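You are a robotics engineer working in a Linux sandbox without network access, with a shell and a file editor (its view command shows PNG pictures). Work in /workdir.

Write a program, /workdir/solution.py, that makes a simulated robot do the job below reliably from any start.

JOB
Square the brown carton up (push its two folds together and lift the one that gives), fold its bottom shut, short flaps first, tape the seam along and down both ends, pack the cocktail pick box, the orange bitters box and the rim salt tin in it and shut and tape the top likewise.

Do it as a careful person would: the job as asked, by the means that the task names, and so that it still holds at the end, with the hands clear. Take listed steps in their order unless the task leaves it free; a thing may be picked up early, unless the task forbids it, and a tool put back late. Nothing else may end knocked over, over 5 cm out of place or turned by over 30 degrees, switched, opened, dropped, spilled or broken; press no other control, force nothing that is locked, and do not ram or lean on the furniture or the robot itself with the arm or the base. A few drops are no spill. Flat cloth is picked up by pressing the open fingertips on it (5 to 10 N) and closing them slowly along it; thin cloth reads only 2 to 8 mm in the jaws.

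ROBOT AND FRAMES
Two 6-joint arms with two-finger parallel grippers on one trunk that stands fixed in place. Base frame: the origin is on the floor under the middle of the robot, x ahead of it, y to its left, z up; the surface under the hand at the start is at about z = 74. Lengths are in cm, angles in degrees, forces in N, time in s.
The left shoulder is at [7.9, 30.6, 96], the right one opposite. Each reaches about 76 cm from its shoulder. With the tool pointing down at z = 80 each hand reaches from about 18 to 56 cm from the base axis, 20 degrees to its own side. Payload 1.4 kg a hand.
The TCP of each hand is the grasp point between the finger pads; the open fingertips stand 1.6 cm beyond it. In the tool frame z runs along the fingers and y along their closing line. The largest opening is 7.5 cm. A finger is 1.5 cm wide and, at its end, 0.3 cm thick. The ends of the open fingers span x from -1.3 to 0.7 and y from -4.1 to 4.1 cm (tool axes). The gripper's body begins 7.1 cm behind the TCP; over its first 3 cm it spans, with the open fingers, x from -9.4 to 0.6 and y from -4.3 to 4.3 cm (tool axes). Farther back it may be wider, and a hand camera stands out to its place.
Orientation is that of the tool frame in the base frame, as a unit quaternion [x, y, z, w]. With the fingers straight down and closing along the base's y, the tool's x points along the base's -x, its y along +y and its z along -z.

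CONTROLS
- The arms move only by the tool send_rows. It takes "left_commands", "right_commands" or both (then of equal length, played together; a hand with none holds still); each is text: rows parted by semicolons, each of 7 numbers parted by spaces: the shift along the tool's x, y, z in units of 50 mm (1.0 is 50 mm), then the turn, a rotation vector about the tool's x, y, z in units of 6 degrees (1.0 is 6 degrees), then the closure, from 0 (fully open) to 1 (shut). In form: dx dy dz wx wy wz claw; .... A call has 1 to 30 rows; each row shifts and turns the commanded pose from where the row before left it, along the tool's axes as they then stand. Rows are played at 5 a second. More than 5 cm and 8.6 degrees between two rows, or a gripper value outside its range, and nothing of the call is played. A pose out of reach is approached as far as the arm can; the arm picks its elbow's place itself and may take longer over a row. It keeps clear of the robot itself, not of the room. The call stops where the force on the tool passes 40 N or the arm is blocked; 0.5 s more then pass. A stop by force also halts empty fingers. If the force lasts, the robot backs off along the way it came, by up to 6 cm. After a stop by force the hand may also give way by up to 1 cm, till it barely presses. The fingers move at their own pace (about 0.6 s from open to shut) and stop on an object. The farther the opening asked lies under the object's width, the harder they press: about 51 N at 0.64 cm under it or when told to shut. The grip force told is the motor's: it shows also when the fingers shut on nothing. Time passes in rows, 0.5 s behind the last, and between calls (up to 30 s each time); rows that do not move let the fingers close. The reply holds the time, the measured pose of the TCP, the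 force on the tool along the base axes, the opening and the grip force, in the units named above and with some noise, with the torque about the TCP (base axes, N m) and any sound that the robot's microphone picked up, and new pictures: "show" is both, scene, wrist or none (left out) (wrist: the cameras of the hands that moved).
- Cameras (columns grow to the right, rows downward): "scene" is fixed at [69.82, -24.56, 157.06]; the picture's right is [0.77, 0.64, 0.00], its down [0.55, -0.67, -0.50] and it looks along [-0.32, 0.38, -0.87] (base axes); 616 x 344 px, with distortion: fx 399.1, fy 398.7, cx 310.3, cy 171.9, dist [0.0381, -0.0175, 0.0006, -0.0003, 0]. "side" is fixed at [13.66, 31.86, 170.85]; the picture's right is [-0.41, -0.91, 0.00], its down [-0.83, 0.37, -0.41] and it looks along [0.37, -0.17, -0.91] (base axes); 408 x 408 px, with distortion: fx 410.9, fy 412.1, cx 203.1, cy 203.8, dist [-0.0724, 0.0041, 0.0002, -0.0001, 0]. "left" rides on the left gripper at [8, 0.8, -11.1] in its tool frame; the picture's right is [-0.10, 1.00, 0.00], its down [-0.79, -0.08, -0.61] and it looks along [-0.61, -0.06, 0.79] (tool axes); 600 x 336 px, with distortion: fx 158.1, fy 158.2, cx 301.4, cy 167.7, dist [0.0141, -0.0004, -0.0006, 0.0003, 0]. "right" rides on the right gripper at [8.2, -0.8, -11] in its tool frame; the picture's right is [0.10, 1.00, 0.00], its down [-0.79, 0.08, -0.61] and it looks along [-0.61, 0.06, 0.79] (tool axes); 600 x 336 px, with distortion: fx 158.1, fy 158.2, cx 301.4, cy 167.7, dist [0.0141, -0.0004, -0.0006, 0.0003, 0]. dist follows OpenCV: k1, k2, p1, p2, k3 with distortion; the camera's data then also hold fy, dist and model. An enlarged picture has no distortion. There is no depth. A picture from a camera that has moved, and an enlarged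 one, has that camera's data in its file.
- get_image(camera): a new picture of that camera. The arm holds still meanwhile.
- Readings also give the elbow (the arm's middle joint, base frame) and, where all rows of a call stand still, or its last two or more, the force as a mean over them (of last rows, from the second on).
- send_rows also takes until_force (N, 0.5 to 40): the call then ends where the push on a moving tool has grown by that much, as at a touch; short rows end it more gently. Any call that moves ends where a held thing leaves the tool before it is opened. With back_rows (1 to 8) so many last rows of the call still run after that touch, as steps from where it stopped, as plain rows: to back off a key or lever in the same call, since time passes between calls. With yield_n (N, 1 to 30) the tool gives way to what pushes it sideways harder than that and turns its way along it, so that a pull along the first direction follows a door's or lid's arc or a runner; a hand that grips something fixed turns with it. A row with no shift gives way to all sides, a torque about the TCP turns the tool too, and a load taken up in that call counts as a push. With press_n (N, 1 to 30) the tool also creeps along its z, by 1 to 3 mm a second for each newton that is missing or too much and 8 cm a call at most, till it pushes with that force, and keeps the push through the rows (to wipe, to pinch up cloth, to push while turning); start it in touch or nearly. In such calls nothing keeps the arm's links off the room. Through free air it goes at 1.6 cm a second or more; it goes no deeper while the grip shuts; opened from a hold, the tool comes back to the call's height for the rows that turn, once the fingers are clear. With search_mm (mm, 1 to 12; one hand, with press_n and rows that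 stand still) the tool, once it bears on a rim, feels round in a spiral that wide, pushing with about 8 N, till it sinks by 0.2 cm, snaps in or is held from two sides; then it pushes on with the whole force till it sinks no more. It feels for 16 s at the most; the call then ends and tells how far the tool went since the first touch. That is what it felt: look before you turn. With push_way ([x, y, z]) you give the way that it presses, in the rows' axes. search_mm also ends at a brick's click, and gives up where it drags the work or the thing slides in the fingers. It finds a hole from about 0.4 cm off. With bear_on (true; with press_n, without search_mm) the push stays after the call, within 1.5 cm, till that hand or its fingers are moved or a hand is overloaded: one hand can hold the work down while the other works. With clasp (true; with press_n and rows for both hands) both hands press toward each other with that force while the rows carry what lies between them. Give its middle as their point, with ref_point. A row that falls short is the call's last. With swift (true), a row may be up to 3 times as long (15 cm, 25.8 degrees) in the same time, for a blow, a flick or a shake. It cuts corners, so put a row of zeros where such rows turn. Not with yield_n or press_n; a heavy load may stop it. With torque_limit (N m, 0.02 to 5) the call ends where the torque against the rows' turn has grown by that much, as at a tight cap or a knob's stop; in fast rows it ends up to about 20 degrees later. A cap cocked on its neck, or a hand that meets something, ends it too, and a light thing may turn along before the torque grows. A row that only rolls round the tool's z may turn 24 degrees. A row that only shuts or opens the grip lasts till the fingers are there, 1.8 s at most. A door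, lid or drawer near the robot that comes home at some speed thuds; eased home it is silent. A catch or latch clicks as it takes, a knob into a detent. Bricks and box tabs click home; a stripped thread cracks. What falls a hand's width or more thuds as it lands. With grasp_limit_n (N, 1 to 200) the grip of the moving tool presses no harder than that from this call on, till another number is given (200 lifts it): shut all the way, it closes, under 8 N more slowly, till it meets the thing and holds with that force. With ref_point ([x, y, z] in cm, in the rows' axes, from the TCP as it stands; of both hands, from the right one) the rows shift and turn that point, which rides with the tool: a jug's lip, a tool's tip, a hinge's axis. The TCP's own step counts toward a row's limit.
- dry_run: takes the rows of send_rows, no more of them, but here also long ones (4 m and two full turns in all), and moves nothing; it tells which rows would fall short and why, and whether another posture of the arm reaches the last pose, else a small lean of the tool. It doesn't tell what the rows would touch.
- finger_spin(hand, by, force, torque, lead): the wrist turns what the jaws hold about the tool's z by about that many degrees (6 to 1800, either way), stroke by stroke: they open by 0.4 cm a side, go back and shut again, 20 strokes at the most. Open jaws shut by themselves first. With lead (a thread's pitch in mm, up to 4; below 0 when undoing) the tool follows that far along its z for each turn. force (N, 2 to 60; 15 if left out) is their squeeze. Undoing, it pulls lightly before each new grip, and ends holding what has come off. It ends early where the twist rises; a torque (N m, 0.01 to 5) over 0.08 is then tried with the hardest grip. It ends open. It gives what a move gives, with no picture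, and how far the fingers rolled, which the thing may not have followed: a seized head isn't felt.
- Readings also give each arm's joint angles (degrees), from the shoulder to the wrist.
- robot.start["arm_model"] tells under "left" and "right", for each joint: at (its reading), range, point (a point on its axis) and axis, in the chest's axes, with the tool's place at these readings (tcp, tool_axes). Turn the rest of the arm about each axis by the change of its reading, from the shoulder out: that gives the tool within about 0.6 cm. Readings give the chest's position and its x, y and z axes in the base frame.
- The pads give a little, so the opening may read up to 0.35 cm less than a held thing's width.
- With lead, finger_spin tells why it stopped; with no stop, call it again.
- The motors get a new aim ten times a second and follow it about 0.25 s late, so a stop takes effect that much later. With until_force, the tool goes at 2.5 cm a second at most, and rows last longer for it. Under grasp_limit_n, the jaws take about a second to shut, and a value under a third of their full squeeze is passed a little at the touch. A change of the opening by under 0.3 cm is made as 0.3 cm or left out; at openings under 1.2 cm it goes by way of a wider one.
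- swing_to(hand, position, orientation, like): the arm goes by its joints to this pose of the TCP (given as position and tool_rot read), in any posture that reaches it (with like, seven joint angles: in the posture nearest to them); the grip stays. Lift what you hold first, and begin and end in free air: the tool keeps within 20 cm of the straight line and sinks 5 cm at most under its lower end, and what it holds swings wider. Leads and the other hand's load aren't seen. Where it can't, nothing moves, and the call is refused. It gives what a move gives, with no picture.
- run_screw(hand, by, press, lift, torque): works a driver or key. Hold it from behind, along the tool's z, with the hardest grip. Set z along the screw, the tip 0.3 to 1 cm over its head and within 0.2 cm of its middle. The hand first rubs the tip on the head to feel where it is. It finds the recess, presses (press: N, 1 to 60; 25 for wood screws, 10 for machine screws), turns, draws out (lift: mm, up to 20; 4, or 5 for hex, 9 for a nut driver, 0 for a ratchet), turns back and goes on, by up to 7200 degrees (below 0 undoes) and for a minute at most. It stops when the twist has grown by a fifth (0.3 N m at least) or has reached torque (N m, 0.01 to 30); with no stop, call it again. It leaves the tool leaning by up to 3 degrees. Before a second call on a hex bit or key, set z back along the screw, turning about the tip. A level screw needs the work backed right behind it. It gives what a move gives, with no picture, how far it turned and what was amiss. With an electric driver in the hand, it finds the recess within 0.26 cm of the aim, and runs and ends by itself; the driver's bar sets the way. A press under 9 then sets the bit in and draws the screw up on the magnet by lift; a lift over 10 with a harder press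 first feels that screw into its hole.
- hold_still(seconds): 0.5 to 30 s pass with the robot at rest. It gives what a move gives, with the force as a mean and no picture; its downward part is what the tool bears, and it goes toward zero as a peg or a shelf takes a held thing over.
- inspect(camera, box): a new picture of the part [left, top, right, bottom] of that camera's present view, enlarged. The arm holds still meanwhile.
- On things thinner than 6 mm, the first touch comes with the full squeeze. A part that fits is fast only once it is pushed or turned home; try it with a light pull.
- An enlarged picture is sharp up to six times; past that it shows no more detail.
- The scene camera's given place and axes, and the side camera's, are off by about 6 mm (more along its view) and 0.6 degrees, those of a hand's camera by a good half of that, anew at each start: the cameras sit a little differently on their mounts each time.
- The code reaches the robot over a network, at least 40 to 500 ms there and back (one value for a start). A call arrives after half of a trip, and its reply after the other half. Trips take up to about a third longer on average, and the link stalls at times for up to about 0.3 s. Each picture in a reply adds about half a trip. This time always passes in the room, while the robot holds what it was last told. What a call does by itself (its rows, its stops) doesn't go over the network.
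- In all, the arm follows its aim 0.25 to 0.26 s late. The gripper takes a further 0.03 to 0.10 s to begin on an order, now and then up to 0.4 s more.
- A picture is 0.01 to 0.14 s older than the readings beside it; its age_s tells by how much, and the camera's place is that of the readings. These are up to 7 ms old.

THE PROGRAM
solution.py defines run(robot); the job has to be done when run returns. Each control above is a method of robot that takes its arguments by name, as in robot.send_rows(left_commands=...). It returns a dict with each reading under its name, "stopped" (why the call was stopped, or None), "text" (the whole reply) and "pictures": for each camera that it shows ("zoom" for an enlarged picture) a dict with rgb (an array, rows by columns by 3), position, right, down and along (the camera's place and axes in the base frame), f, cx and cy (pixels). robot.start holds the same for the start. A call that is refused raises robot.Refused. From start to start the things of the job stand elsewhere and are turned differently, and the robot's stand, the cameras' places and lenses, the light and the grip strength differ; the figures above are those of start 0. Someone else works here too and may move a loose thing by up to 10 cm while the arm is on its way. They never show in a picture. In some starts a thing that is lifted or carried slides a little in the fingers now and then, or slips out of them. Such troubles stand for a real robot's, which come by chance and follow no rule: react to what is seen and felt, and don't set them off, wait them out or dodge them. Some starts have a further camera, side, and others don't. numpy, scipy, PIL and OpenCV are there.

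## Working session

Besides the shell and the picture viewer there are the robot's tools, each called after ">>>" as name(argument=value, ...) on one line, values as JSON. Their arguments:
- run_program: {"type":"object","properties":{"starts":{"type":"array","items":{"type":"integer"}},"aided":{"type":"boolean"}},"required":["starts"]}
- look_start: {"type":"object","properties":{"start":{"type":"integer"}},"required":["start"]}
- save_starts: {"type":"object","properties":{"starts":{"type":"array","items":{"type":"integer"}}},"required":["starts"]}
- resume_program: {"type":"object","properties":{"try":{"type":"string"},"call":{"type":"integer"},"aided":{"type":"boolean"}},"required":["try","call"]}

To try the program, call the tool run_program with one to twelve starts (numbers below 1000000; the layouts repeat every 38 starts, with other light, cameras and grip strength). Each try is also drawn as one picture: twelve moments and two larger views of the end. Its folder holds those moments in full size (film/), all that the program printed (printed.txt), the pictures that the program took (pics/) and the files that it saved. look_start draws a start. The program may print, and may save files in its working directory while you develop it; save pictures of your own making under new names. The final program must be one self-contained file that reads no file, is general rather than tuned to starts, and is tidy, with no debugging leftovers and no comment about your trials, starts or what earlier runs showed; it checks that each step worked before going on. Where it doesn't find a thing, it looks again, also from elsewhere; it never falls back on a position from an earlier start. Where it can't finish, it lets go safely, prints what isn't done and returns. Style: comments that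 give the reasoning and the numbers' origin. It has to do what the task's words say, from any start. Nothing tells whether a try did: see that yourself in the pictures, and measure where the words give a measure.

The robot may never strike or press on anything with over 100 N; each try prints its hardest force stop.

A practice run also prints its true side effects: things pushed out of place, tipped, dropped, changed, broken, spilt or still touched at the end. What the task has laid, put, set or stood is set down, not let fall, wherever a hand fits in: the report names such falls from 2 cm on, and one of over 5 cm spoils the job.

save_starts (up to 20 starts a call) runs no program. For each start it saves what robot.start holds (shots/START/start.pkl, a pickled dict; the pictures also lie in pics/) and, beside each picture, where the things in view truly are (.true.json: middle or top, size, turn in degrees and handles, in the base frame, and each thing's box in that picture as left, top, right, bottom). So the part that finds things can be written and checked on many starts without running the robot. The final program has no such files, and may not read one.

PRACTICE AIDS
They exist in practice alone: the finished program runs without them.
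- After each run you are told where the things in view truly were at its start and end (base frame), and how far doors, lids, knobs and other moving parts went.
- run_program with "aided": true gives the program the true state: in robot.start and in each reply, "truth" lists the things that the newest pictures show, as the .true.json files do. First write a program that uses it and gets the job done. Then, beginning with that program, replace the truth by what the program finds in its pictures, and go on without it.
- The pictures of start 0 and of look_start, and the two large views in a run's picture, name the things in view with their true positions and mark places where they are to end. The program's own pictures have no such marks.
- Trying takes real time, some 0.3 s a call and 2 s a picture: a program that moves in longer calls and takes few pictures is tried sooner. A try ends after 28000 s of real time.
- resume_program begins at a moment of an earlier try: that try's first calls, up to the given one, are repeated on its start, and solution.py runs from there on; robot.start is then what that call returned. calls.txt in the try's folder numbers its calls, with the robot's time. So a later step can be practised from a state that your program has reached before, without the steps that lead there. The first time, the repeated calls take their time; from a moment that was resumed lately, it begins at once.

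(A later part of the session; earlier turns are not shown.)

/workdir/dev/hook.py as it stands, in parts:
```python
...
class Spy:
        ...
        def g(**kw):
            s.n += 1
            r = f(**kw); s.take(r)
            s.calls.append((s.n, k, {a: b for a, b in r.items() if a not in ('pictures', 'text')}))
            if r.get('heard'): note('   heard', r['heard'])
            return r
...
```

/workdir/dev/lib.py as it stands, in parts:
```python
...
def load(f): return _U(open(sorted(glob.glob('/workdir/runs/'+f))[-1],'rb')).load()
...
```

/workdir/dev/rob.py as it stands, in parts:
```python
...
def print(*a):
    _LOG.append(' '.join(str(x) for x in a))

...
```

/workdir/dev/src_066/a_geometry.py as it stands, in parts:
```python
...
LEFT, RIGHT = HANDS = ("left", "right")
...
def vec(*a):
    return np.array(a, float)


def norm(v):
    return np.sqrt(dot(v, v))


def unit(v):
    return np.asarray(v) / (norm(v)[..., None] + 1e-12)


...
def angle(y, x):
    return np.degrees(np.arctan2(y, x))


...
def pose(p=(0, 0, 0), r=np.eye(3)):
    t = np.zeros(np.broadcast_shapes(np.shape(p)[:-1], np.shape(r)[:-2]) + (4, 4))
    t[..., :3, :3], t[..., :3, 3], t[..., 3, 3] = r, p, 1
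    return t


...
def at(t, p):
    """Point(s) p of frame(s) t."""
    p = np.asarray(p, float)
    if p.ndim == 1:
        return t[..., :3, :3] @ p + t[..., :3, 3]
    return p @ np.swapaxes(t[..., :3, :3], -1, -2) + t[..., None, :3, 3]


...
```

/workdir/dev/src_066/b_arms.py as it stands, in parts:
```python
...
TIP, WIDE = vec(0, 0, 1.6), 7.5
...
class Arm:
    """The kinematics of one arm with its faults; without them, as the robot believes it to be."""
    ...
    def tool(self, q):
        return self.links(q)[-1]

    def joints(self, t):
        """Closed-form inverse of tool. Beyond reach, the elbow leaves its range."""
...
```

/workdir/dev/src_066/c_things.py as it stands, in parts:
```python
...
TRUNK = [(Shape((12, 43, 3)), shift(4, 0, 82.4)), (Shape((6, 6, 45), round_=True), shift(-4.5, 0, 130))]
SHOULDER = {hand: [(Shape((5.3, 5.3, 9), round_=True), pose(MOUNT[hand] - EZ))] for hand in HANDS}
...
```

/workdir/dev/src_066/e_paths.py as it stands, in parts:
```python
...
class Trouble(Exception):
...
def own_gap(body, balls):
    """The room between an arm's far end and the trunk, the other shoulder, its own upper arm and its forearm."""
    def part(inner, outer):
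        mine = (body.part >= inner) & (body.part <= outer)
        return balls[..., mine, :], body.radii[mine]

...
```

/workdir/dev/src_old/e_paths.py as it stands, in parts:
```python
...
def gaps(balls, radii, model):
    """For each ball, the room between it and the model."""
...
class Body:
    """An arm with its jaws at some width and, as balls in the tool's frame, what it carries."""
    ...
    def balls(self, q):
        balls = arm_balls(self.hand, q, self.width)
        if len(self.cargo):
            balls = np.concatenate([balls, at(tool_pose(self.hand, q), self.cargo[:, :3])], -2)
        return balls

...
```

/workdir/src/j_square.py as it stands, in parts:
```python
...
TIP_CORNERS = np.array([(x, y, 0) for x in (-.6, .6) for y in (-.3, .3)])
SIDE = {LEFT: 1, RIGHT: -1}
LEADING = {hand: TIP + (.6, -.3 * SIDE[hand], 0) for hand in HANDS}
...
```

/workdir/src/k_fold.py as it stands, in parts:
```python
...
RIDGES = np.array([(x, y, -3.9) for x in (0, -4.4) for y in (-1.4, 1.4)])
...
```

```bash
cd /workdir/dev; cat > t33.py <<'E'
from lib import *
for run in ['069_start15','069_start14','069_start5','069_start11','069_start18','069_start4','068_start2']:
    calls,_=pickle.load(open(f'/workdir/runs/{run}/calls.pkl','rb'));b=load(run+'/end.pkl');last=0
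    for n,k,r in calls:
        if 'left_position' not in r: continue
        T={t['name']:t for t in r.get('truth',[])};w=T.get('brown carton left wall',{}).get('now',0)
        if w>130 and last<130:
            b.rig.reply=r;out=[]
            P={h:at(b.rig.tool(h),LEADING[h]) for h in HANDS};d=P[LEFT]-P[RIGHT];D=norm(d);d[2]=0;d=unit(d)
            for h in HANDS:
                t=b.rig.tool(h);V=at(t,np.vstack([TIP+TIP_CORNERS,RIDGES]))-P[h];V=V[norm(V)>.01]
                a=angle(V@d*SIDE[h],V[:,2]);out+=[h,a.round(0)]
            print(run,n,'%.2f'%D,P[LEFT][2].round(1),P[RIGHT][2].round(1),*out)
        last=w
E
python3 t33.py; ./W 069_start18 64 215 | cut -c1-170; ./W 069_start7 64 130 | cut -c1-150;  ./W 069_start10 63 110 | cut -c1-150
```

```text
069_start15 92 13.47 88.9 90.8 left [ 92. 119. 127.  26.  54.  31.  57.] right [131. 148. 120.  51.  23.  66.  39.]
069_start14 104 14.14 88.4 89.9 left [ 66.  93. 140.  23.  57.  41.  61.] right [111. 102. 134.  40.  22.  65.  52.]
069_start5 123 14.37 88.7 89.9 left [ 84. 122. 135.  33.  61.  38.  64.] right [ 91.  34. 121.  48.  20.  46.  22.]
069_start11 91 14.25 88.7 90.1 left [ 21.  70. 125.  26.  57.  25.  46.] right [118. 119. 115.  44.  20.  64.  44.]
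069_start18 76 14.44 88.7 89.9 left [ 89. 107. 129.  23.  50.  41.  61.] right [ 93.  32. 122.  49.  20.  46.  22.]
069_start18 94 14.50 89.4 90.0 left [ 91. 111. 130.  26.  52.  42.  63.] right [138. 143. 135.  64.  37.  77.  52.]
069_start18 111 14.08 89.2 90.2 left [ 90. 114. 139.  33.  61.  48.  69.] right [137. 143. 133.  62.  35.  76.  51.]
069_start18 128 13.82 89.7 90.4 left [ 90. 114. 140.  33.  61.  49.  69.] right [126. 118. 136.  59.  34.  75.  57.]
069_start18 145 13.41 89.8 90.8 left [ 90. 128. 137.  36.  64.  41.  67.] right [140. 145. 136.  66.  39.  80.  55.]
069_start18 162 13.94 89.4 90.5 left [ 90. 125. 136.  34.  62.  40.  65.] right [140. 146. 135.  65.  38.  79.  55.]
069_start18 185 14.84 89.5 89.7 left [ 91. 116. 138.  34.  61.  47.  69.] right [121. 111. 136.  56.  32.  73.  55.]
069_start18 203 15.52 89.6 88.3 left [ 89. 119. 128.  27.  55.  33.  58.] right [138. 149. 131.  60.  33.  73.  46.]
069_start4 169 14.68 89.2 90.2 left [ 24.  71. 126.  27.  58.  26.  47.] right [115. 106. 135.  48.  27.  69.  53.]
069_start4 192 12.92 90.0 90.9 left [ 95. 121. 140.  37.  64.  49.  71.] right [140. 142. 139.  67.  41.  81.  57.]
069_start4 209 13.19 89.8 90.7 left [ 93. 118. 140.  36.  64.  49.  71.] right [139. 143. 136.  65.  39.  80.  56.]
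069_start4 226 13.83 89.2 90.5 left [ 94. 118. 138.  34.  62.  47.  69.] right [137. 137. 136.  65.  38.  79.  55.]
069_start4 250 13.75 89.2 90.8 left [ 92. 116. 138.  33.  61.  47.  68.] right [139. 140. 138.  66.  40.  81.  58.]
069_start4 269 12.54 90.1 91.1 left [ 94. 119. 141.  36.  64.  50.  71.] right [141. 144. 139.  68.  42.  83.  60.]
069_start4 286 13.68 88.7 90.2 left [ 91. 116. 138.  33.  61.  46.  68.] right [138. 141. 135.  64.  38.  79.  55.]
069_start4 303 12.95 90.0 90.8 left [ 94. 119. 140.  36.  64.  49.  71.] right [139. 141. 136.  65.  39.  80.  56.]
069_start4 320 13.40 89.3 90.5 left [ 91. 117. 139.  35.  63.  47.  69.] right [137. 138. 136.  64.  38.  78.  55.]
069_start4 337 12.47 89.6 91.1 left [ 94. 120. 139.  36.  63.  48.  70.] right [139. 138. 140.  68.  42.  83.  60.]
069_start4 360 12.05 89.8 91.5 left [ 95. 121. 140.  37.  65.  49.  71.] right [139. 137. 141.  68.  43.  83.  62.]
069_start4 378 13.10 89.5 90.6 left [ 93. 118. 140.  35.  63.  49.  70.] right [138. 140. 137.  65.  39.  80.  57.]
069_start4 380 12.64 89.0 89.7 left [156. 152. 147.  53.  77.  79.  98.] right [145. 158. 102.  68.  55. 104. 105.]
068_start2 77 14.42 88.6 89.8 left [ 85. 122. 135.  33.  61.  39.  64.] right [ 92.  34. 122.  49.  20.  46.  23.]
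64 cocktail pick box 0.82
64 rim salt tin 0.52
64 orange bitters box 0.64
64 tape gun 0.70
64 == s1 square the carton up 180s cpu 24
64 stand 0.90 [35. -3. 86.7] -13.84
64 square it up 0.38 
72 felt left -0.07 [-6.4, 17.3, 24.2]
72 felt right 0.08 [-2.9, -7.3, 17.2]
74 |C 34.8 1.7 74.2 y -78.0 t 0 W 34
77 |C 35.8 -2.4 81.6 y -88.0 t 44 W 135
78 |C 38.2 -2.1 81.5 y -89.0 t 45 W 135
84 look [1.9 1.1 7.8 1.4 2.4] [0.8 5.7] 86.18 0.4 |C 36.7 0.5 74.2 y -71.0 t 0 W 86
84 stand 0.95 [35. 0. 86.7] -16.19
84 square it up 0.67 
93 |C 38.7 -3.8 77.9 y -69.0 t 21 W 127
95 |C 36.7 -3.0 79.5 y -78.0 t 29 W 135
96 BLOCKED stopped in row 29 (right hand): the force on the tool passed its limit at 51 N (the readings are from after t
102 look [3. 1. 4.3 0.2 4.4 7.6 1.3 3.1 3.1] [ 0.8 -7.1] 93.26 0.5 |C 37.8 -7.3 74.2 y -83.0 t 0 W 92
102 stand 0.86 [35. -6. 86.7] -18.59
102 square it up 1.00 
110 |C 38.5 -13.2 77.2 y -82.0 t 17 W 128
112 |C 36.1 -10.8 78.5 y -81.0 t 23 W 135
113 BLOCKED stopped in row 28 (right hand): the force on the tool passed its limit at 46 N (the readings are from after 
119 look [5.4 0.8 8.3 3.5 5.1] [-1. -7.8] 92.96 0.5 |C 36.9 -15.1 74.2 y -82.0 t 0 W 92
119 stand 0.90 [35. -3. 86.7] -17.64
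119 square it up 1.00 
127 |C 37.8 -20.7 77.2 y -83.0 t 16 W 125
129 |C 35.5 -8.8 78.2 y -84.0 t 23 W 135
130 BLOCKED stopped in row 29 (right hand): the force on the tool passed its limit at 48 N (the readings are from after 
136 look [7.8 0. 4. 1.3 1.7] [-1.1 3.5] 93.08 0.5 |C 35.7 -11.6 74.2 y -83.0 t 0 W 93
136 stand 0.85 [35. -6. 86.7] -19.08
136 square it up 1.00 
144 |C 36.7 -17.2 77.0 y -81.0 t 16 W 126
146 |C 35.0 -12.2 78.1 y -86.0 t 22 W 135
147 BLOCKED stopped in row 28 (right hand): the force on the tool passed its limit at 47 N (the readings are from after 
153 look [8.4 0.6 7.9 0.9 1.6] [-0.2 -4. ] 93.05 0.4 |C 35.4 -15.5 74.2 y -85.0 t 0 W 93
153 stand 0.87 [38. -6. 86.7] -30.97
153 square it up 1.00 
161 |C 36.2 -21.0 77.1 y -84.0 t 16 W 126
163 |C 37.1 -11.9 77.9 y -95.0 t 21 W 132
164 |C 36.3 -16.2 74.2 y -98.0 t 0 W 124
170 look [ 2.3 0. 1.6 1. -0.5 2.6 0. 2. 2.2 1. 0. 1. 0. 1.3 0.5 1.4 2. 1.3 1. -0.5 -0.5 0.9 -0.5 2.3 0.8] [ 3.7 -1.4] 85
170 MISHAP Trouble('the carton does not look as it should') look:1304 < open_out:1680 < square_up:1686
176 look [0. 8.3 3.7 8.3 3.3] [ 4.5 -7.4] 93.57 0.5 |C 39.8 -22.8 74.2 y -93.0 t 0 W 93
176 stand 0.86 [35. -6. 86.7] -18.54
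176 square it up -1.54 
184 |C 39.6 -26.5 78.7 y -91.0 t 26 W 126
186 |C 35.3 -7.2 79.9 y -84.0 t 33 W 135
187 |C 36.6 -4.5 83.1 y -95.0 t 59 W 135
193 look [ 0. 0. -0.5 -0.5 -0.5 8.5 1.6 4.3 3. ] [-3.8 20.3] 78.25 0.3 |C 35.5 -0.7 74.2 y -73.0 t 0 W 78
193 stand 0.85 [35. -3. 86.7] -18.82
193 square it up 0.62 
202 |C 37.1 -5.2 77.3 y -72.0 t 18 W 124
204 |C 36.2 -5.2 79.4 y -83.0 t 29 W 135
205 heard thud
205 |C 41.8 7.0 86.6 y -149.0 t 90 W 90
211 look [ 1. 0. 0.5 -0.5 -0.5 2.2 0.9 2. 0. 7.5 0.9 2.2 1.1] [9.8 2.4] 89.45 0.6 |C 41.8 7.0 86.6 y -149.0 t 90 W 90
211 == s2 fold its bottom shut 774s cpu 75
211 fold it 0.69 
65 cocktail pick box 0.68
65 rim salt tin 0.52
65 orange bitters box 0.69
65 tape gun 0.75
65 == s1 square the carton up 191s cpu 24
65 stand 0.86 [41. 0. 86.7] -14.92
65 square it up 0.98 
73 BLOCKED stopped in row 17 (left hand): the force on the tool passed its limit at 40 N (the readings are from after th
79 look [8.9 1.2 8.4 2.2] [ 0.1 -0.1] 1.99 0.5 |C 41.3 7.4 74.2 y -50.0 t 0 W 2
79 stand 0.86 [41. 0. 86.7] -14.97
79 square it up 1.00 
86 BLOCKED stopped in row 16 (left hand): the force on the tool passed its limit at 49 N (the readings are from after th
92 look [8.8 1.6 8.3 2.3] [ 0.1 -0. ] 2.01 0.5 |C 41.3 7.4 74.2 y -50.0 t 0 W 2
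92 stand 0.86 [41. 0. 86.7] -14.98
92 square it up 1.00 
99 BLOCKED stopped in row 17 (left hand): the force on the tool passed its limit at 47 N (the readings are from after th
105 look [8.8 1.1 8.4 2.4] [ 0. -0.1] 2.05 0.5 |C 41.3 7.4 74.2 y -50.0 t 0 W 2
105 stand 0.86 [41. 0. 86.7] -14.95
105 square it up 1.00 
112 BLOCKED stopped in row 17 (left hand): the force on the tool passed its limit at 48 N (the readings are from after t
118 look [8.7 1.6 8.2 2.3] [ 0. -0.1] 2.00 0.5 |C 41.3 7.4 74.2 y -50.0 t 0 W 2
118 stand 0.86 [41. 0. 86.7] -14.96
118 square it up 1.00 
125 BLOCKED stopped in row 17 (left hand): the force on the tool passed its limit at 44 N (the readings are from after t
63 cocktail pick box 0.71
63 rim salt tin 0.44
63 orange bitters box 0.60
63 tape gun 0.63
63 == s1 square the carton up 156s cpu 24
63 slide -1 0.29 [36.6 -1.2 81.8] [35. 3. 81.8]
63 slide it 1.00 ['left']
75 look [9.3 8.8] [ 1.2 -2.4] 2.03 0.6 |C W 2
75 stand 0.86 [35. 0. 86.7] -12.14
75 square it up 0.46 
84 felt left -0.08 [-13.9, 18.6, 27.2]
84 felt right -0.18 [-9.9, -11.2, 18.2]
85 BLOCKED stopped in row 21 (left hand): the force on the tool passed its limit at 40 N (the readings are from after th
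86 heard thud
91 look [ 8.3 0.4 7.7 -0.5] [-3.5 5.7] 8.17 0.6 |C W 8
91 stand 0.99 [35. 6. 86.7] -11.44
91 MISHAP Trouble('the hands cannot get at the carton to square it up') begin:1370 < open_out:1662 < square_up:1686
97 stand 0.99 [35. 6. 86.7] -11.42
97 MISHAP Trouble('the hands cannot get at the carton to square it up') begin:1370 < open_out:1662 < square_up:1686
103 stand 0.99 [35. 6. 86.7] -11.38
103 MISHAP Trouble('the hands cannot get at the carton to square it up') begin:1370 < open_out:1662 < square_up:1686
109 stand 0.99 [35. 6. 86.7] -11.40
109 MISHAP Trouble('the hands cannot get at the carton to square it up') begin:1370 < open_out:1662 < square_up:1686
109 GAVE UP square the carton up the hands cannot get at the carton to square it up
```

```bash
cd /workdir/dev; cat > X <<'E'
#!/usr/bin/env python3
"""X run from to: leading corners relative to the folds (along fold, across toward short wall), from truth"""
import sys;sys.path.insert(0,'/workdir/dev')
from lib import *
calls,_=pickle.load(open(sorted(glob.glob('/workdir/runs/'+sys.argv[1]+'/calls.pkl'))[-1],'rb'));b=load(sys.argv[1]+'/end.pkl')
np.set_printoptions(precision=1)
for n,k,r in calls:
    if 'left_position' not in r or not int(sys.argv[2])<=n<=int(sys.argv[3]): continue
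    T={t['name'][13:]:t for t in r.get('truth',[]) if t['name'].startswith('brown carton')};b.rig.reply=r
    ks=[k for k in('left','right','front','back') if k+' bottom flap' in T and k+' top flap' in T]
    if not ks: print(n,list(T));continue
    ax=unit(np.mean([vec(*T[k+' bottom flap']['centre'])-T[k+' top flap']['centre'] for k in ks],0))
    c=np.mean([T[k]['centre'] for k in T if 'flap' not in k],0)
    P={h:at(b.rig.tool(h),LEADING[h]) for h in HANDS}
    print(n,'along %.1f %.1f'%tuple((P[h]-c)@ax for h in HANDS),'D %.2f'%norm(P[LEFT]-P[RIGHT]),'z %.1f %.1f'%(P[LEFT][2],P[RIGHT][2]),'raised %d'%np.degrees(np.arcsin(ax[2])),'cz %.1f'%c[2],'W%d'%T.get('left wall',{}).get('now',-1),*['F%d,%d,%d'%tuple(r[h+'_ft_force']) for h in HANDS])
E
chmod +x X; for a in "069_start18 72 79" "069_start14 100 106" "069_start5 119 125" "068_start2 73 81" "069_start11 87 93" "069_start4 165 171"; do echo $a; ./X $a; done
```

```text
069_start18 72 79
069_start14 100 106
069_start5 119 125
068_start2 73 81
069_start11 87 93
069_start4 165 171Traceback (most recent call last):
  File "/workdir/dev/./X", line 13, in <module>
    c=np.mean([T[k]['centre'] for k in T if 'flap' not in k],0)
               ~~~~^^^^^^^^^^
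KeyError: 'centre'
Traceback (most recent call last):
  File "/workdir/dev/./X", line 13, in <module>
    c=np.mean([T[k]['centre'] for k in T if 'flap' not in k],0)
               ~~~~^^^^^^^^^^
KeyError: 'centre'
Traceback (most recent call last):
  File "/workdir/dev/./X", line 13, in <module>
    c=np.mean([T[k]['centre'] for k in T if 'flap' not in k],0)
               ~~~~^^^^^^^^^^
KeyError: 'centre'
Traceback (most recent call last):
  File "/workdir/dev/./X", line 13, in <module>
    c=np.mean([T[k]['centre'] for k in T if 'flap' not in k],0)
               ~~~~^^^^^^^^^^
KeyError: 'centre'
Traceback (most recent call last):
  File "/workdir/dev/./X", line 13, in <module>
    c=np.mean([T[k]['centre'] for k in T if 'flap' not in k],0)
               ~~~~^^^^^^^^^^
KeyError: 'centre'
Traceback (most recent call last):
  File "/workdir/dev/./X", line 13, in <module>
    c=np.mean([T[k]['centre'] for k in T if 'flap' not in k],0)
               ~~~~^^^^^^^^^^
KeyError: 'centre'
```

```bash
cd /workdir/dev; python3 - <<'E'
import pickle
calls,_=pickle.load(open('/workdir/runs/069_start14/calls.pkl','rb'))
for n,k,r in calls:
    if n==105:
        for t in r['truth']:
            if 'carton' in t['name']: print({a:b for a,b in t.items() if a not in('box','boxes')})
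E
```

```text
{'name': 'brown carton', 'centre': [46.7, 9.5, 81.4], 'size': [21.0, 10.1, 0.4], 'yaw': -84.0, 'tilt': 44, 'foot_top_z': [74.0, 88.8]}
{'name': 'brown carton inside', 'top': [42.8, 3.8, 86.9], 'size': [19.8, 13.8], 'yaw': -84.0}
{'name': 'brown carton left wall', 'centre': [45.9, 17.3, 96.3], 'moves': 'turns', 'axis': [-0.99, -0.1, 0.0], 'pivot': [45.9, 17.3, 103.8], 'now': 135.0, 'shut_open': [90.0, 0.0]}
{'name': 'brown carton right wall', 'centre': [47.5, 1.9, 81.8], 'moves': 'turns', 'axis': [-0.99, -0.1, 0.0], 'pivot': [47.5, 1.9, 74.3], 'now': 135.0, 'shut_open': [90.0, 0.0]}
{'name': 'brown carton left bottom flap', 'centre': [37.4, 16.3, 96.3], 'handles': [[34.5, 16.0, 98.7]], 'moves': 'turns', 'axis': [0.0, 0.02, 1.0], 'pivot': [41.2, 16.8, 96.3], 'now': 1.4, 'shut_open': [90.0, 0.0]}
{'name': 'brown carton right bottom flap', 'centre': [39.0, 1.0, 81.8], 'handles': [[36.1, 0.6, 79.4]], 'moves': 'turns', 'axis': [0.0, -0.02, -1.0], 'pivot': [42.8, 1.4, 81.8], 'now': -0.0, 'shut_open': [90.0, 0.0]}
{'name': 'brown carton back wall', 'centre': [46.7, 9.6, 96.6], 'moves': 'turns', 'axis': [-0.99, -0.1, 0.0], 'pivot': [47.4, 2.2, 89.2], 'now': 45.0, 'shut_open': [90.0, 0.0]}
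{'name': 'brown carton back bottom flap', 'centre': [37.8, 8.7, 96.7], 'handles': [[35.1, 6.0, 94.3]], 'moves': 'turns', 'axis': [0.07, -0.72, -0.69], 'pivot': [41.6, 9.1, 96.7], 'now': 0.0, 'shut_open': [90.0, 0.0]}
{'name': 'brown carton left top flap', 'centre': [54.3, 18.2, 96.3], 'handles': [[57.3, 18.5, 96.3]], 'moves': 'turns', 'axis': [0.0, -0.02, -1.0], 'pivot': [50.5, 17.8, 96.3], 'now': 0.0, 'shut_open': [90.0, 0.0]}
{'name': 'brown carton front bottom flap', 'centre': [37.8, 8.6, 81.4], 'handles': [[34.6, 10.7, 83.8]], 'moves': 'turns', 'axis': [-0.07, 0.72, 0.69], 'pivot': [41.6, 9.0, 81.4], 'now': 0.0, 'shut_open': [90.0, 0.0]}
{'name': 'brown carton back top flap', 'centre': [55.5, 10.6, 96.6], 'handles': [[58.5, 10.9, 96.6]], 'moves': 'turns', 'axis': [-0.07, 0.72, 0.69], 'pivot': [51.7, 10.2, 96.6], 'now': 0.0, 'shut_open': [90.0, 0.0]}
{'name': 'brown carton front top flap', 'centre': [55.5, 10.4, 81.4], 'handles': [[58.5, 10.7, 81.4]], 'moves': 'turns', 'axis': [0.07, -0.72, -0.69], 'pivot': [51.7, 10.1, 81.4], 'now': 0.8, 'shut_open': [90.0, 0.0]}
```

```bash
cd /workdir/dev; cat > X <<'E'
#!/usr/bin/env python3
"""X run from to: leading corners relative to the folds (along fold, across toward short wall), from truth"""
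import sys;sys.path.insert(0,'/workdir/dev')
from lib import *
calls,_=pickle.load(open(sorted(glob.glob('/workdir/runs/'+sys.argv[1]+'/calls.pkl'))[-1],'rb'));b=load(sys.argv[1]+'/end.pkl')
np.set_printoptions(precision=1)
for n,k,r in calls:
    if 'left_position' not in r or not int(sys.argv[2])<=n<=int(sys.argv[3]): continue
    T={t['name'][13:]:t for t in r.get('truth',[]) if t['name'].startswith('brown carton')};b.rig.reply=r
    P={h:at(b.rig.tool(h),LEADING[h]) for h in HANDS};out=[];w=None
    for h in HANDS:
        if h+' wall' in T:
            w=T[h+' wall'];ax=unit(vec(*w['axis']));u=unit(vec(*w['centre'])-w['pivot']);d=P[h]-w['pivot'];out+=[h[0],vec(d@ax,d@u,d@np.cross(ax,u))]
    if w: print(n,*out,'D %.2f'%norm(P[LEFT]-P[RIGHT]),'z %.1f %.1f'%(P[LEFT][2],P[RIGHT][2]),'raised %d'%angle(norm(ax[:2]),ax[2]),'W%d'%T.get('left wall',{}).get('now',-1),*['F%d,%d,%d'%tuple(r[h+'_ft_force']) for h in HANDS])
E
for a in "069_start18 72 79" "069_start14 100 106" "069_start5 119 125" "068_start2 73 81" "069_start11 87 93" "069_start4 165 171"; do echo $a; ./X $a; done
```

```text
069_start18 72 79
72 l [ 2.4 15.8  0.5] r [ 2.8 16.3 -0.2] D 38.24 z 74.2 74.3 raised 90 W2 F-6,17,24 F-2,-7,17
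73 l [ 2.5 14.2  0.5] r [ 3.  14.7  0.5] D 34.59 z 74.5 78.7 raised 90 W16 F-4,17,-1 F2,-16,2
74 l [ 2.6 14.5  0.7] r [ 2.8 15.1  0.6] D 34.04 z 74.4 83.0 raised 90 W33 F-3,8,2 F1,-7,1
75 l [ 2.6 15.3  0.8] r [ 2.7 15.4  0.1] D 20.72 z 80.1 89.7 raised 89 W113 F0,1,-2 F-3,-2,1
76 l [ 2.6 14.9  0.8] r [ 2.8 15.4  0.3] D 14.44 z 88.7 89.9 raised 88 W135 F-1,11,-2 F0,-12,2
77 l [ 2.9 14.9  0.8] r [ 3.1 15.5  0.3] D 14.59 z 89.2 89.8 raised 91 W135 F0,11,1 F1,-13,1
78 l [ 3.6 15.3  0.8] r [ 3.5 15.2 -0.1] D 14.77 z 88.8 89.4 raised 90 W135 F0,18,9 F0,-10,9
79 l [ 3.4 14.9  0.5] r [ 3.4 13.7 -0.3] D 23.06 z 87.6 87.7 raised 84 W101 F2,1,0 F-2,0,0
069_start14 100 106
100 l [ 2.  15.5  0.4] r [ 2.7 16.9 -0.1] D 38.35 z 74.3 74.4 raised 90 W2 F-4,3,7 F-3,-6,11
101 l [ 2.1 14.1  0.6] r [ 2.7 15.1  0.5] D 34.60 z 74.4 79.6 raised 90 W19 F-2,12,1 F6,-12,2
102 l [ 2.  14.3  0.6] r [ 2.6 15.4  0.5] D 34.07 z 74.4 82.8 raised 90 W33 F-1,7,0 F3,-6,0
103 l [ 2.  15.2  0.7] r [ 2.5 15.4 -0.2] D 20.16 z 80.6 89.6 raised 90 W114 F1,1,-2 F1,0,1
104 l [ 3.2 15.   1.1] r [ 2.7 15.4  0.4] D 14.14 z 88.4 89.9 raised 87 W135 F-2,12,-4 F6,-9,3
105 l [ 2.1 14.9  1. ] r [ 2.8 15.5  0.1] D 14.42 z 88.9 89.8 raised 90 W135 F-3,11,0 F-1,-12,2
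106 l [ 5.1 15.   1.5] r [ 5.3 15.   0.9] D 13.19 z 91.7 91.9 raised 0 W135 F-3,22,19 F2,-21,21
069_start5 119 125
119 l [ 2.9 16.1  0.5] r [ 2.6 16.1 -0.3] D 38.11 z 74.2 74.3 raised 90 W2 F-1,5,8 F-4,-3,16
120 l [ 3.3 14.5  0.5] r [ 2.8 14.8  0.7] D 34.63 z 74.5 79.6 raised 90 W19 F-2,14,0 F3,-14,1
121 l [ 3.1 14.6  0.4] r [ 2.8 15.   0.7] D 33.92 z 74.4 83.1 raised 90 W34 F-1,4,0 F0,-5,1
122 l [ 2.2 15.2  0.4] r [ 2.8 15.3  0.3] D 19.98 z 81.5 89.8 raised 88 W115 F0,3,-3 F2,0,1
123 l [ 2.2 14.9  0.7] r [ 2.9 15.5  0.6] D 14.37 z 88.7 89.9 raised 87 W135 F-1,13,-4 F2,-13,1
124 l [ 2.4 14.9  0.6] r [ 3.1 15.6  0.3] D 14.59 z 89.1 89.8 raised 90 W135 F0,11,0 F0,-10,2
125 l [ 5.9 15.2  0.8] r [ 6.2 14.2  1.2] D 13.40 z 92.5 92.8 raised 0 W135 F0,5,3 F1,-4,2
068_start2 73 81
73 l [ 2.3 16.   0.5] r [ 2.  16.5 -0.3] D 38.57 z 74.2 74.3 raised 90 W2 F-3,11,13 F-4,-3,12
74 l [ 2.4 14.7  0.3] r [ 2.6 14.7  0.4] D 34.68 z 74.5 80.0 raised 90 W21 F-1,11,0 F4,-12,0
75 l [ 2.4 14.8  0.5] r [ 2.4 14.9  0.3] D 34.05 z 74.4 82.9 raised 90 W34 F-1,8,0 F4,-5,1
76 l [ 1.5 15.1  0.5] r [ 2.5 15.4  0.4] D 19.35 z 82.2 89.7 raised 90 W117 F0,1,-3 F2,0,0
77 l [ 1.9 14.9  0.6] r [ 2.4 15.4  0.6] D 14.42 z 88.6 89.8 raised 88 W135 F-3,11,-3 F4,-10,2
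78 l [ 1.9 14.9  0.4] r [ 2.6 15.5  0.4] D 14.64 z 88.5 89.8 raised 91 W135 F1,11,1 F0,-12,1
79 l [ 0.6 14.9  0.5] r [ 0.8 15.6  0.6] D 14.62 z 88.6 89.8 raised 90 W135 F0,12,1 F0,-13,1
80 l [-0.4 14.8  0.3] r [-0.3 15.4  0.5] D 14.67 z 95.6 95.3 raised 43 W135 F-1,10,0 F-2,-11,0
81 l [-0.3 14.8  0.3] r [ 0.1 15.5  0.6] D 14.71 z 89.1 88.8 raised 6 W135 F-2,10,0 F-3,-11,0
069_start11 87 93
87 l [ 1.6 15.8  0.6] r [ 2.  16.3  0.1] D 38.18 z 74.1 74.6 raised 90 W2 F-4,5,10 F1,-3,10
88 l [ 2.1 14.3  0.7] r [ 2.  14.9  0.8] D 34.53 z 74.5 79.6 raised 90 W19 F-2,11,0 F5,-11,0
89 l [ 2.2 14.5  0.8] r [ 1.9 15.1  0.8] D 33.93 z 74.4 82.9 raised 90 W33 F-1,5,0 F0,-4,0
90 l [ 2.2 15.2  0.5] r [ 1.8 15.4  0.2] D 18.32 z 83.1 89.7 raised 89 W122 F0,1,-2 F3,0,0
91 l [ 2.4 14.9  0.9] r [ 1.9 15.4  0.4] D 14.25 z 88.7 90.1 raised 87 W135 F-1,12,-3 F2,-10,1
92 l [ 2.5 15.2  0.4] r [ 2.1 15.4  0.6] D 14.56 z 89.8 89.8 raised 92 W135 F2,10,2 F-2,-9,2
93 l [ 5.5 14.3  0.6] r [ 8.8 14.9  1.1] D 14.18 z 92.1 96.0 raised 2 W135 F1,4,0 F-2,-5,5
069_start4 165 171
165 l [ 1.6 15.6  0.4] r [ 3.1 17.   0.1] D 38.68 z 74.3 74.6 raised 90 W2 F-5,8,13 F-1,-2,6
166 l [ 2.  14.3  0.4] r [ 3.1 14.9  0.8] D 34.90 z 74.6 78.5 raised 90 W14 F2,24,1 F-4,-26,3
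167 l [ 2.6 14.8  0.4] r [ 3.1 15.3  0.5] D 34.06 z 74.5 83.8 raised 90 W37 F0,5,0 F-1,-5,0
168 l [ 2.8 14.9  0.3] r [ 2.9 15.4  0.2] D 21.85 z 79.4 90.0 raised 88 W109 F0,2,-2 F-1,-1,1
169 l [ 3.1 14.8  0.7] r [ 2.8 15.4  0.2] D 14.68 z 89.2 90.2 raised 87 W135 F3,12,-2 F-3,-11,0
170 l [ 3.  14.9  0.5] r [ 3.1 15.6  0.3] D 14.70 z 89.7 89.8 raised 90 W135 F4,10,1 F-4,-9,0
171 l [ 3.7 14.6  0.4] r [ 1.1 13.5  0.2] D 15.35 z 87.3 90.2 raised 67 W135 F4,6,-2 F-5,-6,7
```

```bash
cd /workdir/dev; ./C 069_start10 79 86; ./X 069_start10 84 85; grep -n "^ *8[45]\b" ../runs/069_start10/calls.txt | cut -c1-400; ./W 069_start4 69 172 | cut -c1-130 | tail -22; ./C 069_start7 72 73
```

```text
79 33.5,20.2,77.1 F1,0,0 35.1,-19.3,77.2 F0,0,1 C  y t W2 
84 33.3,20.0,74.3 F-13,18,27 35.1,-19.2,74.2 F-9,-11,18 C 36.4,8.1,74.2 y-87.0 t0 W2 
85 33.6,19.4,74.5 F0,0,0 34.7,-17.4,74.6 F-1,0,0 C 36.5,8.7,74.2 y-90.0 t0 W2 row 21 (left h
86 23.6,13.1,103.2 F0,0,-1 34.4,-16.9,74.8 F-1,-1,1 C 33.1,9.4,74.2 y-83.0 t0 W10 
84 l [ 3.  16.2  0.5] r [ 3.  16.1 -0.4] D 38.37 z 74.2 74.1 raised 90 W2 F-13,18,27 F-9,-11,18
85 l [ 3.3 14.9  0.3] r [ 2.5 15.1  0. ] D 35.91 z 74.4 74.5 raised 90 W2 F0,0,0 F-1,0,0
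84:84 197.6 s send_rows
85:85 202.8 s send_rows
125 felt left 0.92 [-0.9, 1.8, 0.5]
125 felt right 1.36 [-0.2, -0.2, 0.9]
127 |C 38.7 4.2 74.2 y -97.0 t 0 W 2
130 |C 38.7 4.2 74.2 y -97.0 t 0 W 2
131 |C 38.7 4.2 74.2 y -97.0 t 0 W 2
137 look [7.4 0.7 1.2 6.9 2.3] [0.1 0. ] 2.06 0.9 |C W 2
137 stand 0.99 [35. 0. 86.7] -12.55
137 square it up 1.00 
144 felt left 0.95 [0.6, 0.8, 1.2]
144 felt right 1.41 [-0.4, 0.6, 1.4]
146 |C 38.7 4.2 74.2 y -97.0 t 0 W 2
149 |C 38.7 4.2 74.2 y -97.0 t 0 W 2
150 |C 38.7 4.2 74.2 y -97.0 t 0 W 2
152 BLOCKED row 15 (row 15: joint 4 at its end (1 is at the shoulder); short by 0.6 cm and 0.0 degrees) |C 38.7 4.2 74.2
158 look [9.4 0. 1.4 8.9 3.1] [-0. -0.] 1.94 0.9 |C 38.7 4.2 74.2 y -97.0 t 0 W 2
158 stand 0.87 [38. -6. 86.7] -32.45
158 square it up 1.00 
165 felt left -0.04 [-5.2, 8.3, 13.0]
165 felt right 0.13 [-1.7, -2.2, 6.4]
167 |C 39.1 3.5 74.2 y -98.0 t 0 W 38
170 |C 38.1 -5.7 81.8 y -113.0 t 47 W 135
171 |C 35.7 -7.4 81.7 y -139.0 t 31 W 135
73 32.7,15.2,74.2 F0,0,1 57.6,-14.9,74.2 F0,0,0 C 41.3,7.4,74.2 y-50.0 t0 W2 row 17 (left h
```

```bash
cd /workdir/dev; ./W 069_start4 65 124 | cut -c1-220 | tail -16; grep -E "^(8[0-9]|9[0-9]|1[01][0-9]) (BLOCK|MISHAP)" ../runs/069_start4/log.txt | cut -c1-420;  grep -E "^85 (BLOCK|MISHAP)" ../runs/069_start10/log.txt | cut -c1-420; cat ../src/b_arms.py
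```

```text
87 felt left 0.88 [-0.5, 1.2, 2.3]
87 felt right 1.31 [-1.7, -0.9, 2.2]
89 |C 38.6 4.2 74.2 y -97.0 t 0 W 2
92 |C 38.6 4.2 74.2 y -97.0 t 0 W 2
93 |C 38.6 4.2 74.2 y -97.0 t 0 W 2
99 look [8.4 1. 1.4 7.9 2.4] [0.1 0. ] 1.82 0.9 |C W 2
99 stand 0.86 [38. -6. 86.7] -32.49
99 square it up 1.00 
106 felt left 0.99 [-1.4, 1.0, 2.6]
106 felt right 1.23 [-0.1, -1.9, 3.6]
108 |C 38.7 4.2 74.2 y -97.0 t 0 W 2
111 |C 38.7 4.2 74.2 y -97.0 t 0 W 2
112 |C 38.7 4.2 74.2 y -97.0 t 0 W 2
118 look [8.8 1. 1.4 8.3 2.4] [0.1 0. ] 1.83 0.9 |C W 2
118 stand 0.99 [35. 0. 86.7] -12.59
118 square it up 1.00 
85 BLOCKED stopped in row 21 (left hand): the force on the tool passed its limit at 40 N (the readings are from after the stop); the commanded pose is now the measured one |C 36.5 8.7 74.2 y -90.0 t 0 W 2 b 0 0 0 0 t 0 - - -


# ---------------------------------------------------------------- the arms
# Link lengths and ranges are those of robot.start["arm_model"]. The joints are: azimuth,
# shoulder, elbow, wrist pitch, wrist swing and roll. A posture q holds their true angles.

MOUNT = {LEFT: vec(6, 30, 96), RIGHT: vec(6, -30, 96)}
LOW = vec(-148, -88, 25, -88, -88, -118)
HIGH = vec(148, 118, 175, 88, 88, 118)
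LINKS = [(shift(0, 0, 0), 2, 1), (shift(2, 0, 0), 1, 1), (shift(0, 0, 26.4), 1, 1),
         (shift(-6, 0, 24.5), 1, 1), (shift(0, 0, 7.4), 0, -1), (shift(0, 0, 0), 2, 1)]
TOOL = shift(4.4, 0, 16.63)
TIP, WIDE = vec(0, 0, 1.6), 7.5
WEIGHTS = [(1, (0, 0, 13), 12.7), (2, (-6, 0, 12), 9.8), (3, (-3, 0, 5), 7.8), (5, (0, 0, 6), 8.8)]
SOFTNESS = np.degrees(1 / vec(260, 260, 260, 12, 12, 10))  # degrees that a motor gives per N m

# What the motors' readings leave out, as usual value and spread: the joints' zeros, their
# flex per N m, the arm's seat on the trunk and the camera's on the hand.
FAULTS, FAULT_SPREADS = np.array(
    [(0, 1), (0, 1), (0, 1), (0, 3), (0, 2), (0, 5)]
    + [(.03, .001), (.035, .03), (.02, .03), (.45, .25), (.9, .3), (.5, .001)]
    + [(0, .6), (0, .4), (-.35, .3), (0, .5), (-1.2, .5), (0, .001)]
    + [(0, .3)] * 3 + [(0, .35)] * 3).T


class Arm:
    """The kinematics of one arm with its faults; without them, as the robot believes it to be."""

    def __init__(self, hand, faults=0 * FAULTS):
        self.hand, self.faults = hand, faults
        self.zeros, self.flex, seat, camera = np.split(faults, (6, 12, 18))
        self.base, self.camera_seat = pose(MOUNT[hand]) @ nudge(seat), nudge(camera)

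    def links(self, q):
        """The frames of the six links and the tool."""
        t, frames = self.base, []
        for i, (step, axis, sign) in enumerate(LINKS):
            t = t @ step @ spin(axis, sign * q[..., i])
            frames.append(t)
        return frames + [t @ TOOL]

    def tool(self, q):
        return self.links(q)[-1]

    def joints(self, t):
        """Closed-form inverse of tool. Beyond reach, the elbow leaves its range."""
        t = inv(self.base) @ t
        x, z, wrist = t[..., :3, 0], t[..., :3, 2], at(t, -place(TOOL))
        azimuth = angle(wrist[..., 1], wrist[..., 0])
        out = np.stack([cos(azimuth), sin(azimuth), 0 * azimuth], -1)
        pitch = wrap(angle(dot(z, out), z[..., 2]) - 130) + 130
        swing = np.degrees(np.arcsin(np.clip(dot(z, np.cross(EZ, out)), -1, 1)))
        unrolled = cos(pitch)[..., None] * out - sin(pitch)[..., None] * EZ
        roll = angle(dot(np.cross(unrolled, x), z), dot(unrolled, x))
        r, h = dot(wrist, out) - 2 - 7.4 * sin(pitch), wrist[..., 2] - 7.4 * cos(pitch)
        upper, fore = 26.4, np.hypot(6, 24.5)
        c = (r * r + h * h - upper ** 2 - fore ** 2) / (2 * upper * fore)
        bend = np.degrees(np.arccos(np.clip(c, -1, 1)))
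        shoulder = angle(r, h) - angle(fore * sin(bend), upper + fore * cos(bend))
        elbow = bend + angle(6, 24.5)
        return np.stack([azimuth, shoulder, elbow - 200 * np.maximum(c - 1, 0),
                         pitch - shoulder - elbow, swing, roll], -1)

    def leeway(self, q):
        """Degrees to the nearest end of a joint's range."""
        return np.minimum(q - self.zeros - LOW, HIGH + self.zeros - q).min(-1)

    def torques(self, q, loads):
        """The joints' torques for exerting these (link, point on it, force) loads."""
        frames, torque = self.links(q), 0 * q
        axes = np.stack([sign * f[..., :3, axis] for f, (_, axis, sign) in zip(frames, LINKS)], -2)
        pivots = np.stack([place(f) for f in frames[:6]], -2)
        for link, point, force in loads:
            lever = at(frames[link], point)[..., None, :] - pivots
            torque = torque + dot(axes, np.cross(lever, force[..., None, :])) / 100 * (np.arange(6) <= link)
        return torque

    def misreading(self, q):
        """True angles less read ones, for an empty hand."""
        weights = [(link, point, weight * EZ) for link, point, weight in WEIGHTS]
        return self.zeros - self.flex * self.torques(q, weights)


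def beads(a, b, count):
    return list(np.linspace(a, b, count))


# The arm as balls (x, y, z, radius) in the frames of its links, measured from pictures.
ARM_BALLS = [np.array(balls) for balls in (
    [(0, 0, -7, 3.8), (1, 0, -1, 4.8)],
    beads((0, 0, 6, 3.4), (0, 0, 21, 3.4), 5) + [(0, 0, 26.4, 4.8)],
    [(-4.5, 0, 3, 4.6)] + beads((-6, 0, 8, 3.3), (-6, 0, 20, 3.3), 4) + [(-6, 0, 24.5, 4.5)],
    [(-3.5, 0, 3.5, 3.6), (-6.8, 0, 7.4, 3.7)])]
# In the tool's frame: the wrist, the gripper's body with its camera, and one finger from its
# tip to its heel, with y counted from its inner face.
WRIST = [(-4.4, 0, -16.6, 3.6), (-4.4, 0, -12.6, 3.6)]
PALM = ([(x, y, -8.4, 1.9) for x in (-7.8, -4.4, -1) for y in (-2.9, 0, 2.9)]
        + beads((1.5, 0, -11.5, 1), (5.5, 0, -11.5, 1), 3) + [(8.6, 0, -11.8, 1.5)])
FINGER = np.array([(0, .15, 1.2, .45), (-.3, .3, .2, .6), (-.3, .5, -1.2, .85), (-1.7, .5, -1, .8),
                   (-.5, .9, -3, 1.1), (-3.4, 1, -2.6, 1.2), (-.9, 1.4, -5.3, 1.5),
                   (-4.4, 1.4, -4.6, 1.6), (-6.4, 1.2, -3.9, 1.3), (-8.4, 1.2, -4.5, 1.3)])
PARTS = ARM_BALLS + [WRIST, PALM, FINGER, FINGER * (1, -1, 1, 1)]
PART_OF = np.repeat(range(len(PARTS)), [len(part) for part in PARTS])
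RADII, HAND = np.concatenate(PARTS)[:, 3], np.concatenate(PARTS[4:])
NOTHING = np.zeros((0, 4))


def hand_balls(width):
    side = (1. * (PART_OF == 6) - (PART_OF == 7))[PART_OF >= 4]
    return HAND[:, :3] + np.multiply.outer(width, side)[..., None] / 2 * EY


class Body:
    """An arm with its jaws at some width and, as balls in the tool's frame, what it carries."""

    def __init__(self, arm, width=0., cargo=NOTHING):
        self.arm, self.hand, self.cargo = arm, hand_balls(width), cargo[:, :3]
        self.radii = np.concatenate([RADII, cargo[:, 3]])
        self.part = np.concatenate([PART_OF, np.full(len(cargo), 8)])

    def balls(self, q):
        frames = self.arm.links(q)
        return np.concatenate([at(frame, balls[:, :3]) for frame, balls in zip(frames, ARM_BALLS)]
                              + [at(frames[6], self.hand), at(frames[6], self.cargo)], -2)
```

```bash
cd /workdir/dev; grep -E "BLOCK|MISHAP" ../runs/069_start4/log.txt | head -4| cut -c1-420; ./W 069_start4 65 86 | cut -c1-200 | tail -7; ./C 069_start4 66 87; python3 - <<'E'
import pickle
calls,_=pickle.load(open('/workdir/runs/069_start4/calls.pkl','rb'))
seen=set()
for n,k,r in calls:
    for a in r:
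        if a not in seen:
            seen.add(a)
            if n>30: print(n,a,str(r[a])[:300])
E
```

```text
74 BLOCKED row 19 (row 19: the arm would meet the robot's body; short by 0.6 cm and 2.0 degrees) |C 36.2 1.7 74.2 y -85.0 t 0 W 2 b 0 0 0 0 t 0 0 0 0
152 BLOCKED row 15 (row 15: joint 4 at its end (1 is at the shoulder); short by 0.6 cm and 0.0 degrees) |C 38.7 4.2 74.2 y -97.0 t 0 W 2 b -1 0 0 0 t 0 0 0 0
177 MISHAP Trouble('the carton does not open') square_up:1688
194 BLOCKED stopped in row 29 (right hand): the force on the tool passed its limit at 40 N (the readings are from after the stop); the commanded pose is now the measured one |C 33.9 -14.4 74.2 y -99.0 t 0 W 99 b 1 0 1 0 t -2 -1 1 16
65 square it up 0.93 
73 felt left -0.11 [-2.9, 8.4, 10.9]
73 felt right 0.08 [-3.2, -2.8, 7.9]
74 BLOCKED row 19 (row 19: the arm would meet the robot's body; short by 0.6 cm and 2.0 degrees) |C 36.2 1.7 74.2 y -85.
80 look [9.1 1.1 8.6 3.1] [0.9 2.9] 2.32 0.9 |C 38.6 4.2 74.2 y -97.0 t 0 W 2
80 stand 0.87 [38. -6. 86.7] -32.31
80 square it up 1.00 
66 28.7,27.0,103.3 F0,0,-1 31.5,-33.4,103.3 F0,0,0 C 36.4,1.4,74.2 y-86.0 t0 W2 
67 34.2,13.3,76.8 F0,0,2 31.5,-33.4,103.3 F0,0,0 C 36.4,1.4,74.2 y-86.0 t0 W2 
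68 34.2,13.3,76.8 F1,0,0 36.5,-26.3,76.8 F0,-1,0 C 36.4,1.4,74.2 y-86.0 t0 W2 
73 34.3,13.0,74.0 F-2,8,10 36.6,-26.2,74.4 F-3,-2,7 C 36.4,1.4,74.2 y-86.0 t0 W2 
74 34.1,12.0,74.2 F-2,15,0 36.2,-24.4,74.7 F1,-13,2 C 36.2,1.7,74.2 y-85.0 t0 W2 
75 29.4,37.1,102.1 F1,0,-1 34.0,-21.6,76.1 F0,0,2 C 38.6,4.2,74.2 y-97.0 t0 W2 
76 29.4,37.1,102.1 F0,0,-1 24.8,-18.1,106.2 F0,0,-1 C 38.6,4.2,74.2 y-97.0 t0 W2 
81 38.6,14.2,78.5 F0,0,1 24.8,-18.1,106.2 F0,1,-1 C 38.6,4.2,74.2 y-97.0 t0 W2 
82 38.6,14.2,78.5 F0,0,1 31.1,-20.5,78.5 F0,0,0 C 38.6,4.2,74.2 y-97.0 t0 W2 
87 38.5,13.7,75.3 F0,1,2 30.9,-19.9,75.6 F-1,0,2 C 38.6,4.2,74.2 y-97.0 t0 W2 
74 right hand out of reach, approached as far as the arm can row 19 (row 19: the arm would meet the robot's body; short by 0.6 cm and 2.0 degrees)
194 stops so far 1, the hardest at 40 N
194 stopped in row 29 (right hand) the force on the tool passed its limit at 40 N (the readings are from after the stop); the commanded pose is now the measured one
305 stopped in row 30 (right hand) the force on the tool passed its limit at 57 N (the readings are from after the stop); the commanded pose is now the measured one
390 1.91 times; it has an f, cx and cy of its own 
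392 3.92 times; it has an f, cx and cy of its own 
```

```bash
cd /workdir/dev; sed -n 1,30p ../src/e_paths.py; python3 - <<'E'
from lib import *
np.set_printoptions(precision=1)
for f in sorted(glob.glob('/workdir/runs/*/calls.pkl')):
    try: calls,_=pickle.load(open(f,'rb'))
    except Exception: continue
    for n,k,r in calls:
        for a,v in r.items():
            if 'out of reach' in a and 'meet' in str(v):
                h=a.split()[0]; q=Arm(h).joints(pose(r[h+'_position'],Rotation.from_quat(r[h+'_tool_rot']).as_matrix()))
                body=Body(Arm(h),r[h+'_width']);B=body.balls(q);g=gaps(B,TRUNK)-body.radii;g[body.part<1]=99;i=g.argmin();s=gaps(B,SHOULDER[h])-body.radii;s[body.part<3]=99
                print(f[14:-10],n,h,v[15:70],q,'own %.1f'%own_gap(body,B),'trunk %.1f'%g[i],body.part[i],B[i],'sh %.1f'%s.min())
E
```

```text
# ---------------------------------------------------------------- paths

class Trouble(Exception):
    """A step cannot be done or has not worked."""


def gap_between(a, radii_a, b, radii_b):
    """The least gap between two sets of balls. One product gives all the squares, as aa + bb - 2 ab."""
    def padded(p):
        return np.concatenate([p, dot(p, p)[..., None], np.ones_like(p[..., :1])], -1, dtype=np.float32)

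    apart = padded(a) @ np.swapaxes(padded(b)[..., [0, 1, 2, 4, 3]] * np.float32([-2, -2, -2, 1, 1]), -1, -2).copy()
    np.sqrt(np.abs(apart, out=apart), out=apart)
    apart -= np.float32(radii_a[:, None] + radii_b)
    return apart.min((-1, -2))


def own_gap(body, balls):
    """The room between an arm's far end and the trunk, the other shoulder, its own upper arm and its forearm."""
    def part(inner, outer):
        mine = (body.part >= inner) & (body.part <= outer)
        return balls[..., mine, :], body.radii[mine]

    far, radii = part(2, 8)
    return np.minimum.reduce([(gaps(far, TRUNK + SHOULDER[OTHER[body.arm.hand]]) - radii).min(-1) - .4, gap_between(*part(0, 1), *part(3, 8)) - 1.6,
                              gap_between(*part(2, 2), *part(5, 8)) + 1.5])


039_start0 25 left  the arm would meet the robot's body; short by 0.6 cm a [ -4.5 -45.3 136.7  55.5   3.3   5. ] own 0.1 trunk 11.4 1 [  3.7  30.2 100.2] sh -2.8
039_start12 1 left  the arm would meet the robot's body; short by 0.3 cm a [  0.8 -49.6 134.5  65.   -0.2   1.3] own -1.1 trunk 11.1 1 [ 3.4 30.  99.9] sh -1.3
039_start17 24 left  the arm would meet the robot's body; short by 1.0 cm a [ -7.1 -46.8 137.5  55.1   2.4   8. ] own 0.2 trunk 11.3 1 [  3.6  30.3 100.1] sh -2.7
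039_start25 47 left he arm would meet the robot's body; short by 0.6 cm and [ -0.6 -49.4 134.9  63.1   1.3  -0.5] own -1.0 trunk 11.1 1 [ 3.4 30.  99.9] sh -1.6
039_start28 46 right  the arm would meet the robot's body; short by 0.9 cm a [ -3.9 -47.6 135.7  61.    4.3  -9. ] own -0.6 trunk 11.2 1 [  3.6 -29.8 100. ] sh -2.1
039_start35 24 left  the arm would meet the robot's body; short by 1.0 cm a [ -8.  -46.9 136.   57.1   0.9   5.5] own -0.1 trunk 11.3 1 [  3.6  30.3 100.1] sh -2.4
048_start0 270 right he arm would meet the other arm; short by 0.4 cm and 0. [ 85.   60.6  55.2 -30.7 -68.7 -57.2] own -3.3 trunk 2.5 2 [  8.6  -0.5 111.7] sh 43.2
059_start0 618 right  the arm would meet the other arm; short by 0.4 cm and  [ 69.2  47.5  81.4 -41.6 -64.3 -23.7] own 6.8 trunk 9.9 1 [ 13.6  -9.9 113.8] sh 38.8
065_start1 178 left he arm would meet the robot's body; short by 0.4 cm and [-34.2  44.3 162.9 -78.4 -19.5 103.7] own 0.5 trunk 0.9 2 [18.1 21.8 90.4] sh 10.6
069_start10 85 left  the arm would meet the robot's body; short by 0.6 cm a [  1.3  27.2 161.1 -49.9 -35.3 -15. ] own 1.6 trunk 2.0 5 [19.4 24.8 79. ] sh 10.0
069_start4 74 right  the arm would meet the robot's body; short by 0.6 cm a [-18.4  40.8 160.6 -64.8  44.8  38.8] own 2.4 trunk 2.8 5 [ 20.3 -25.1  80.3] sh 9.8
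```

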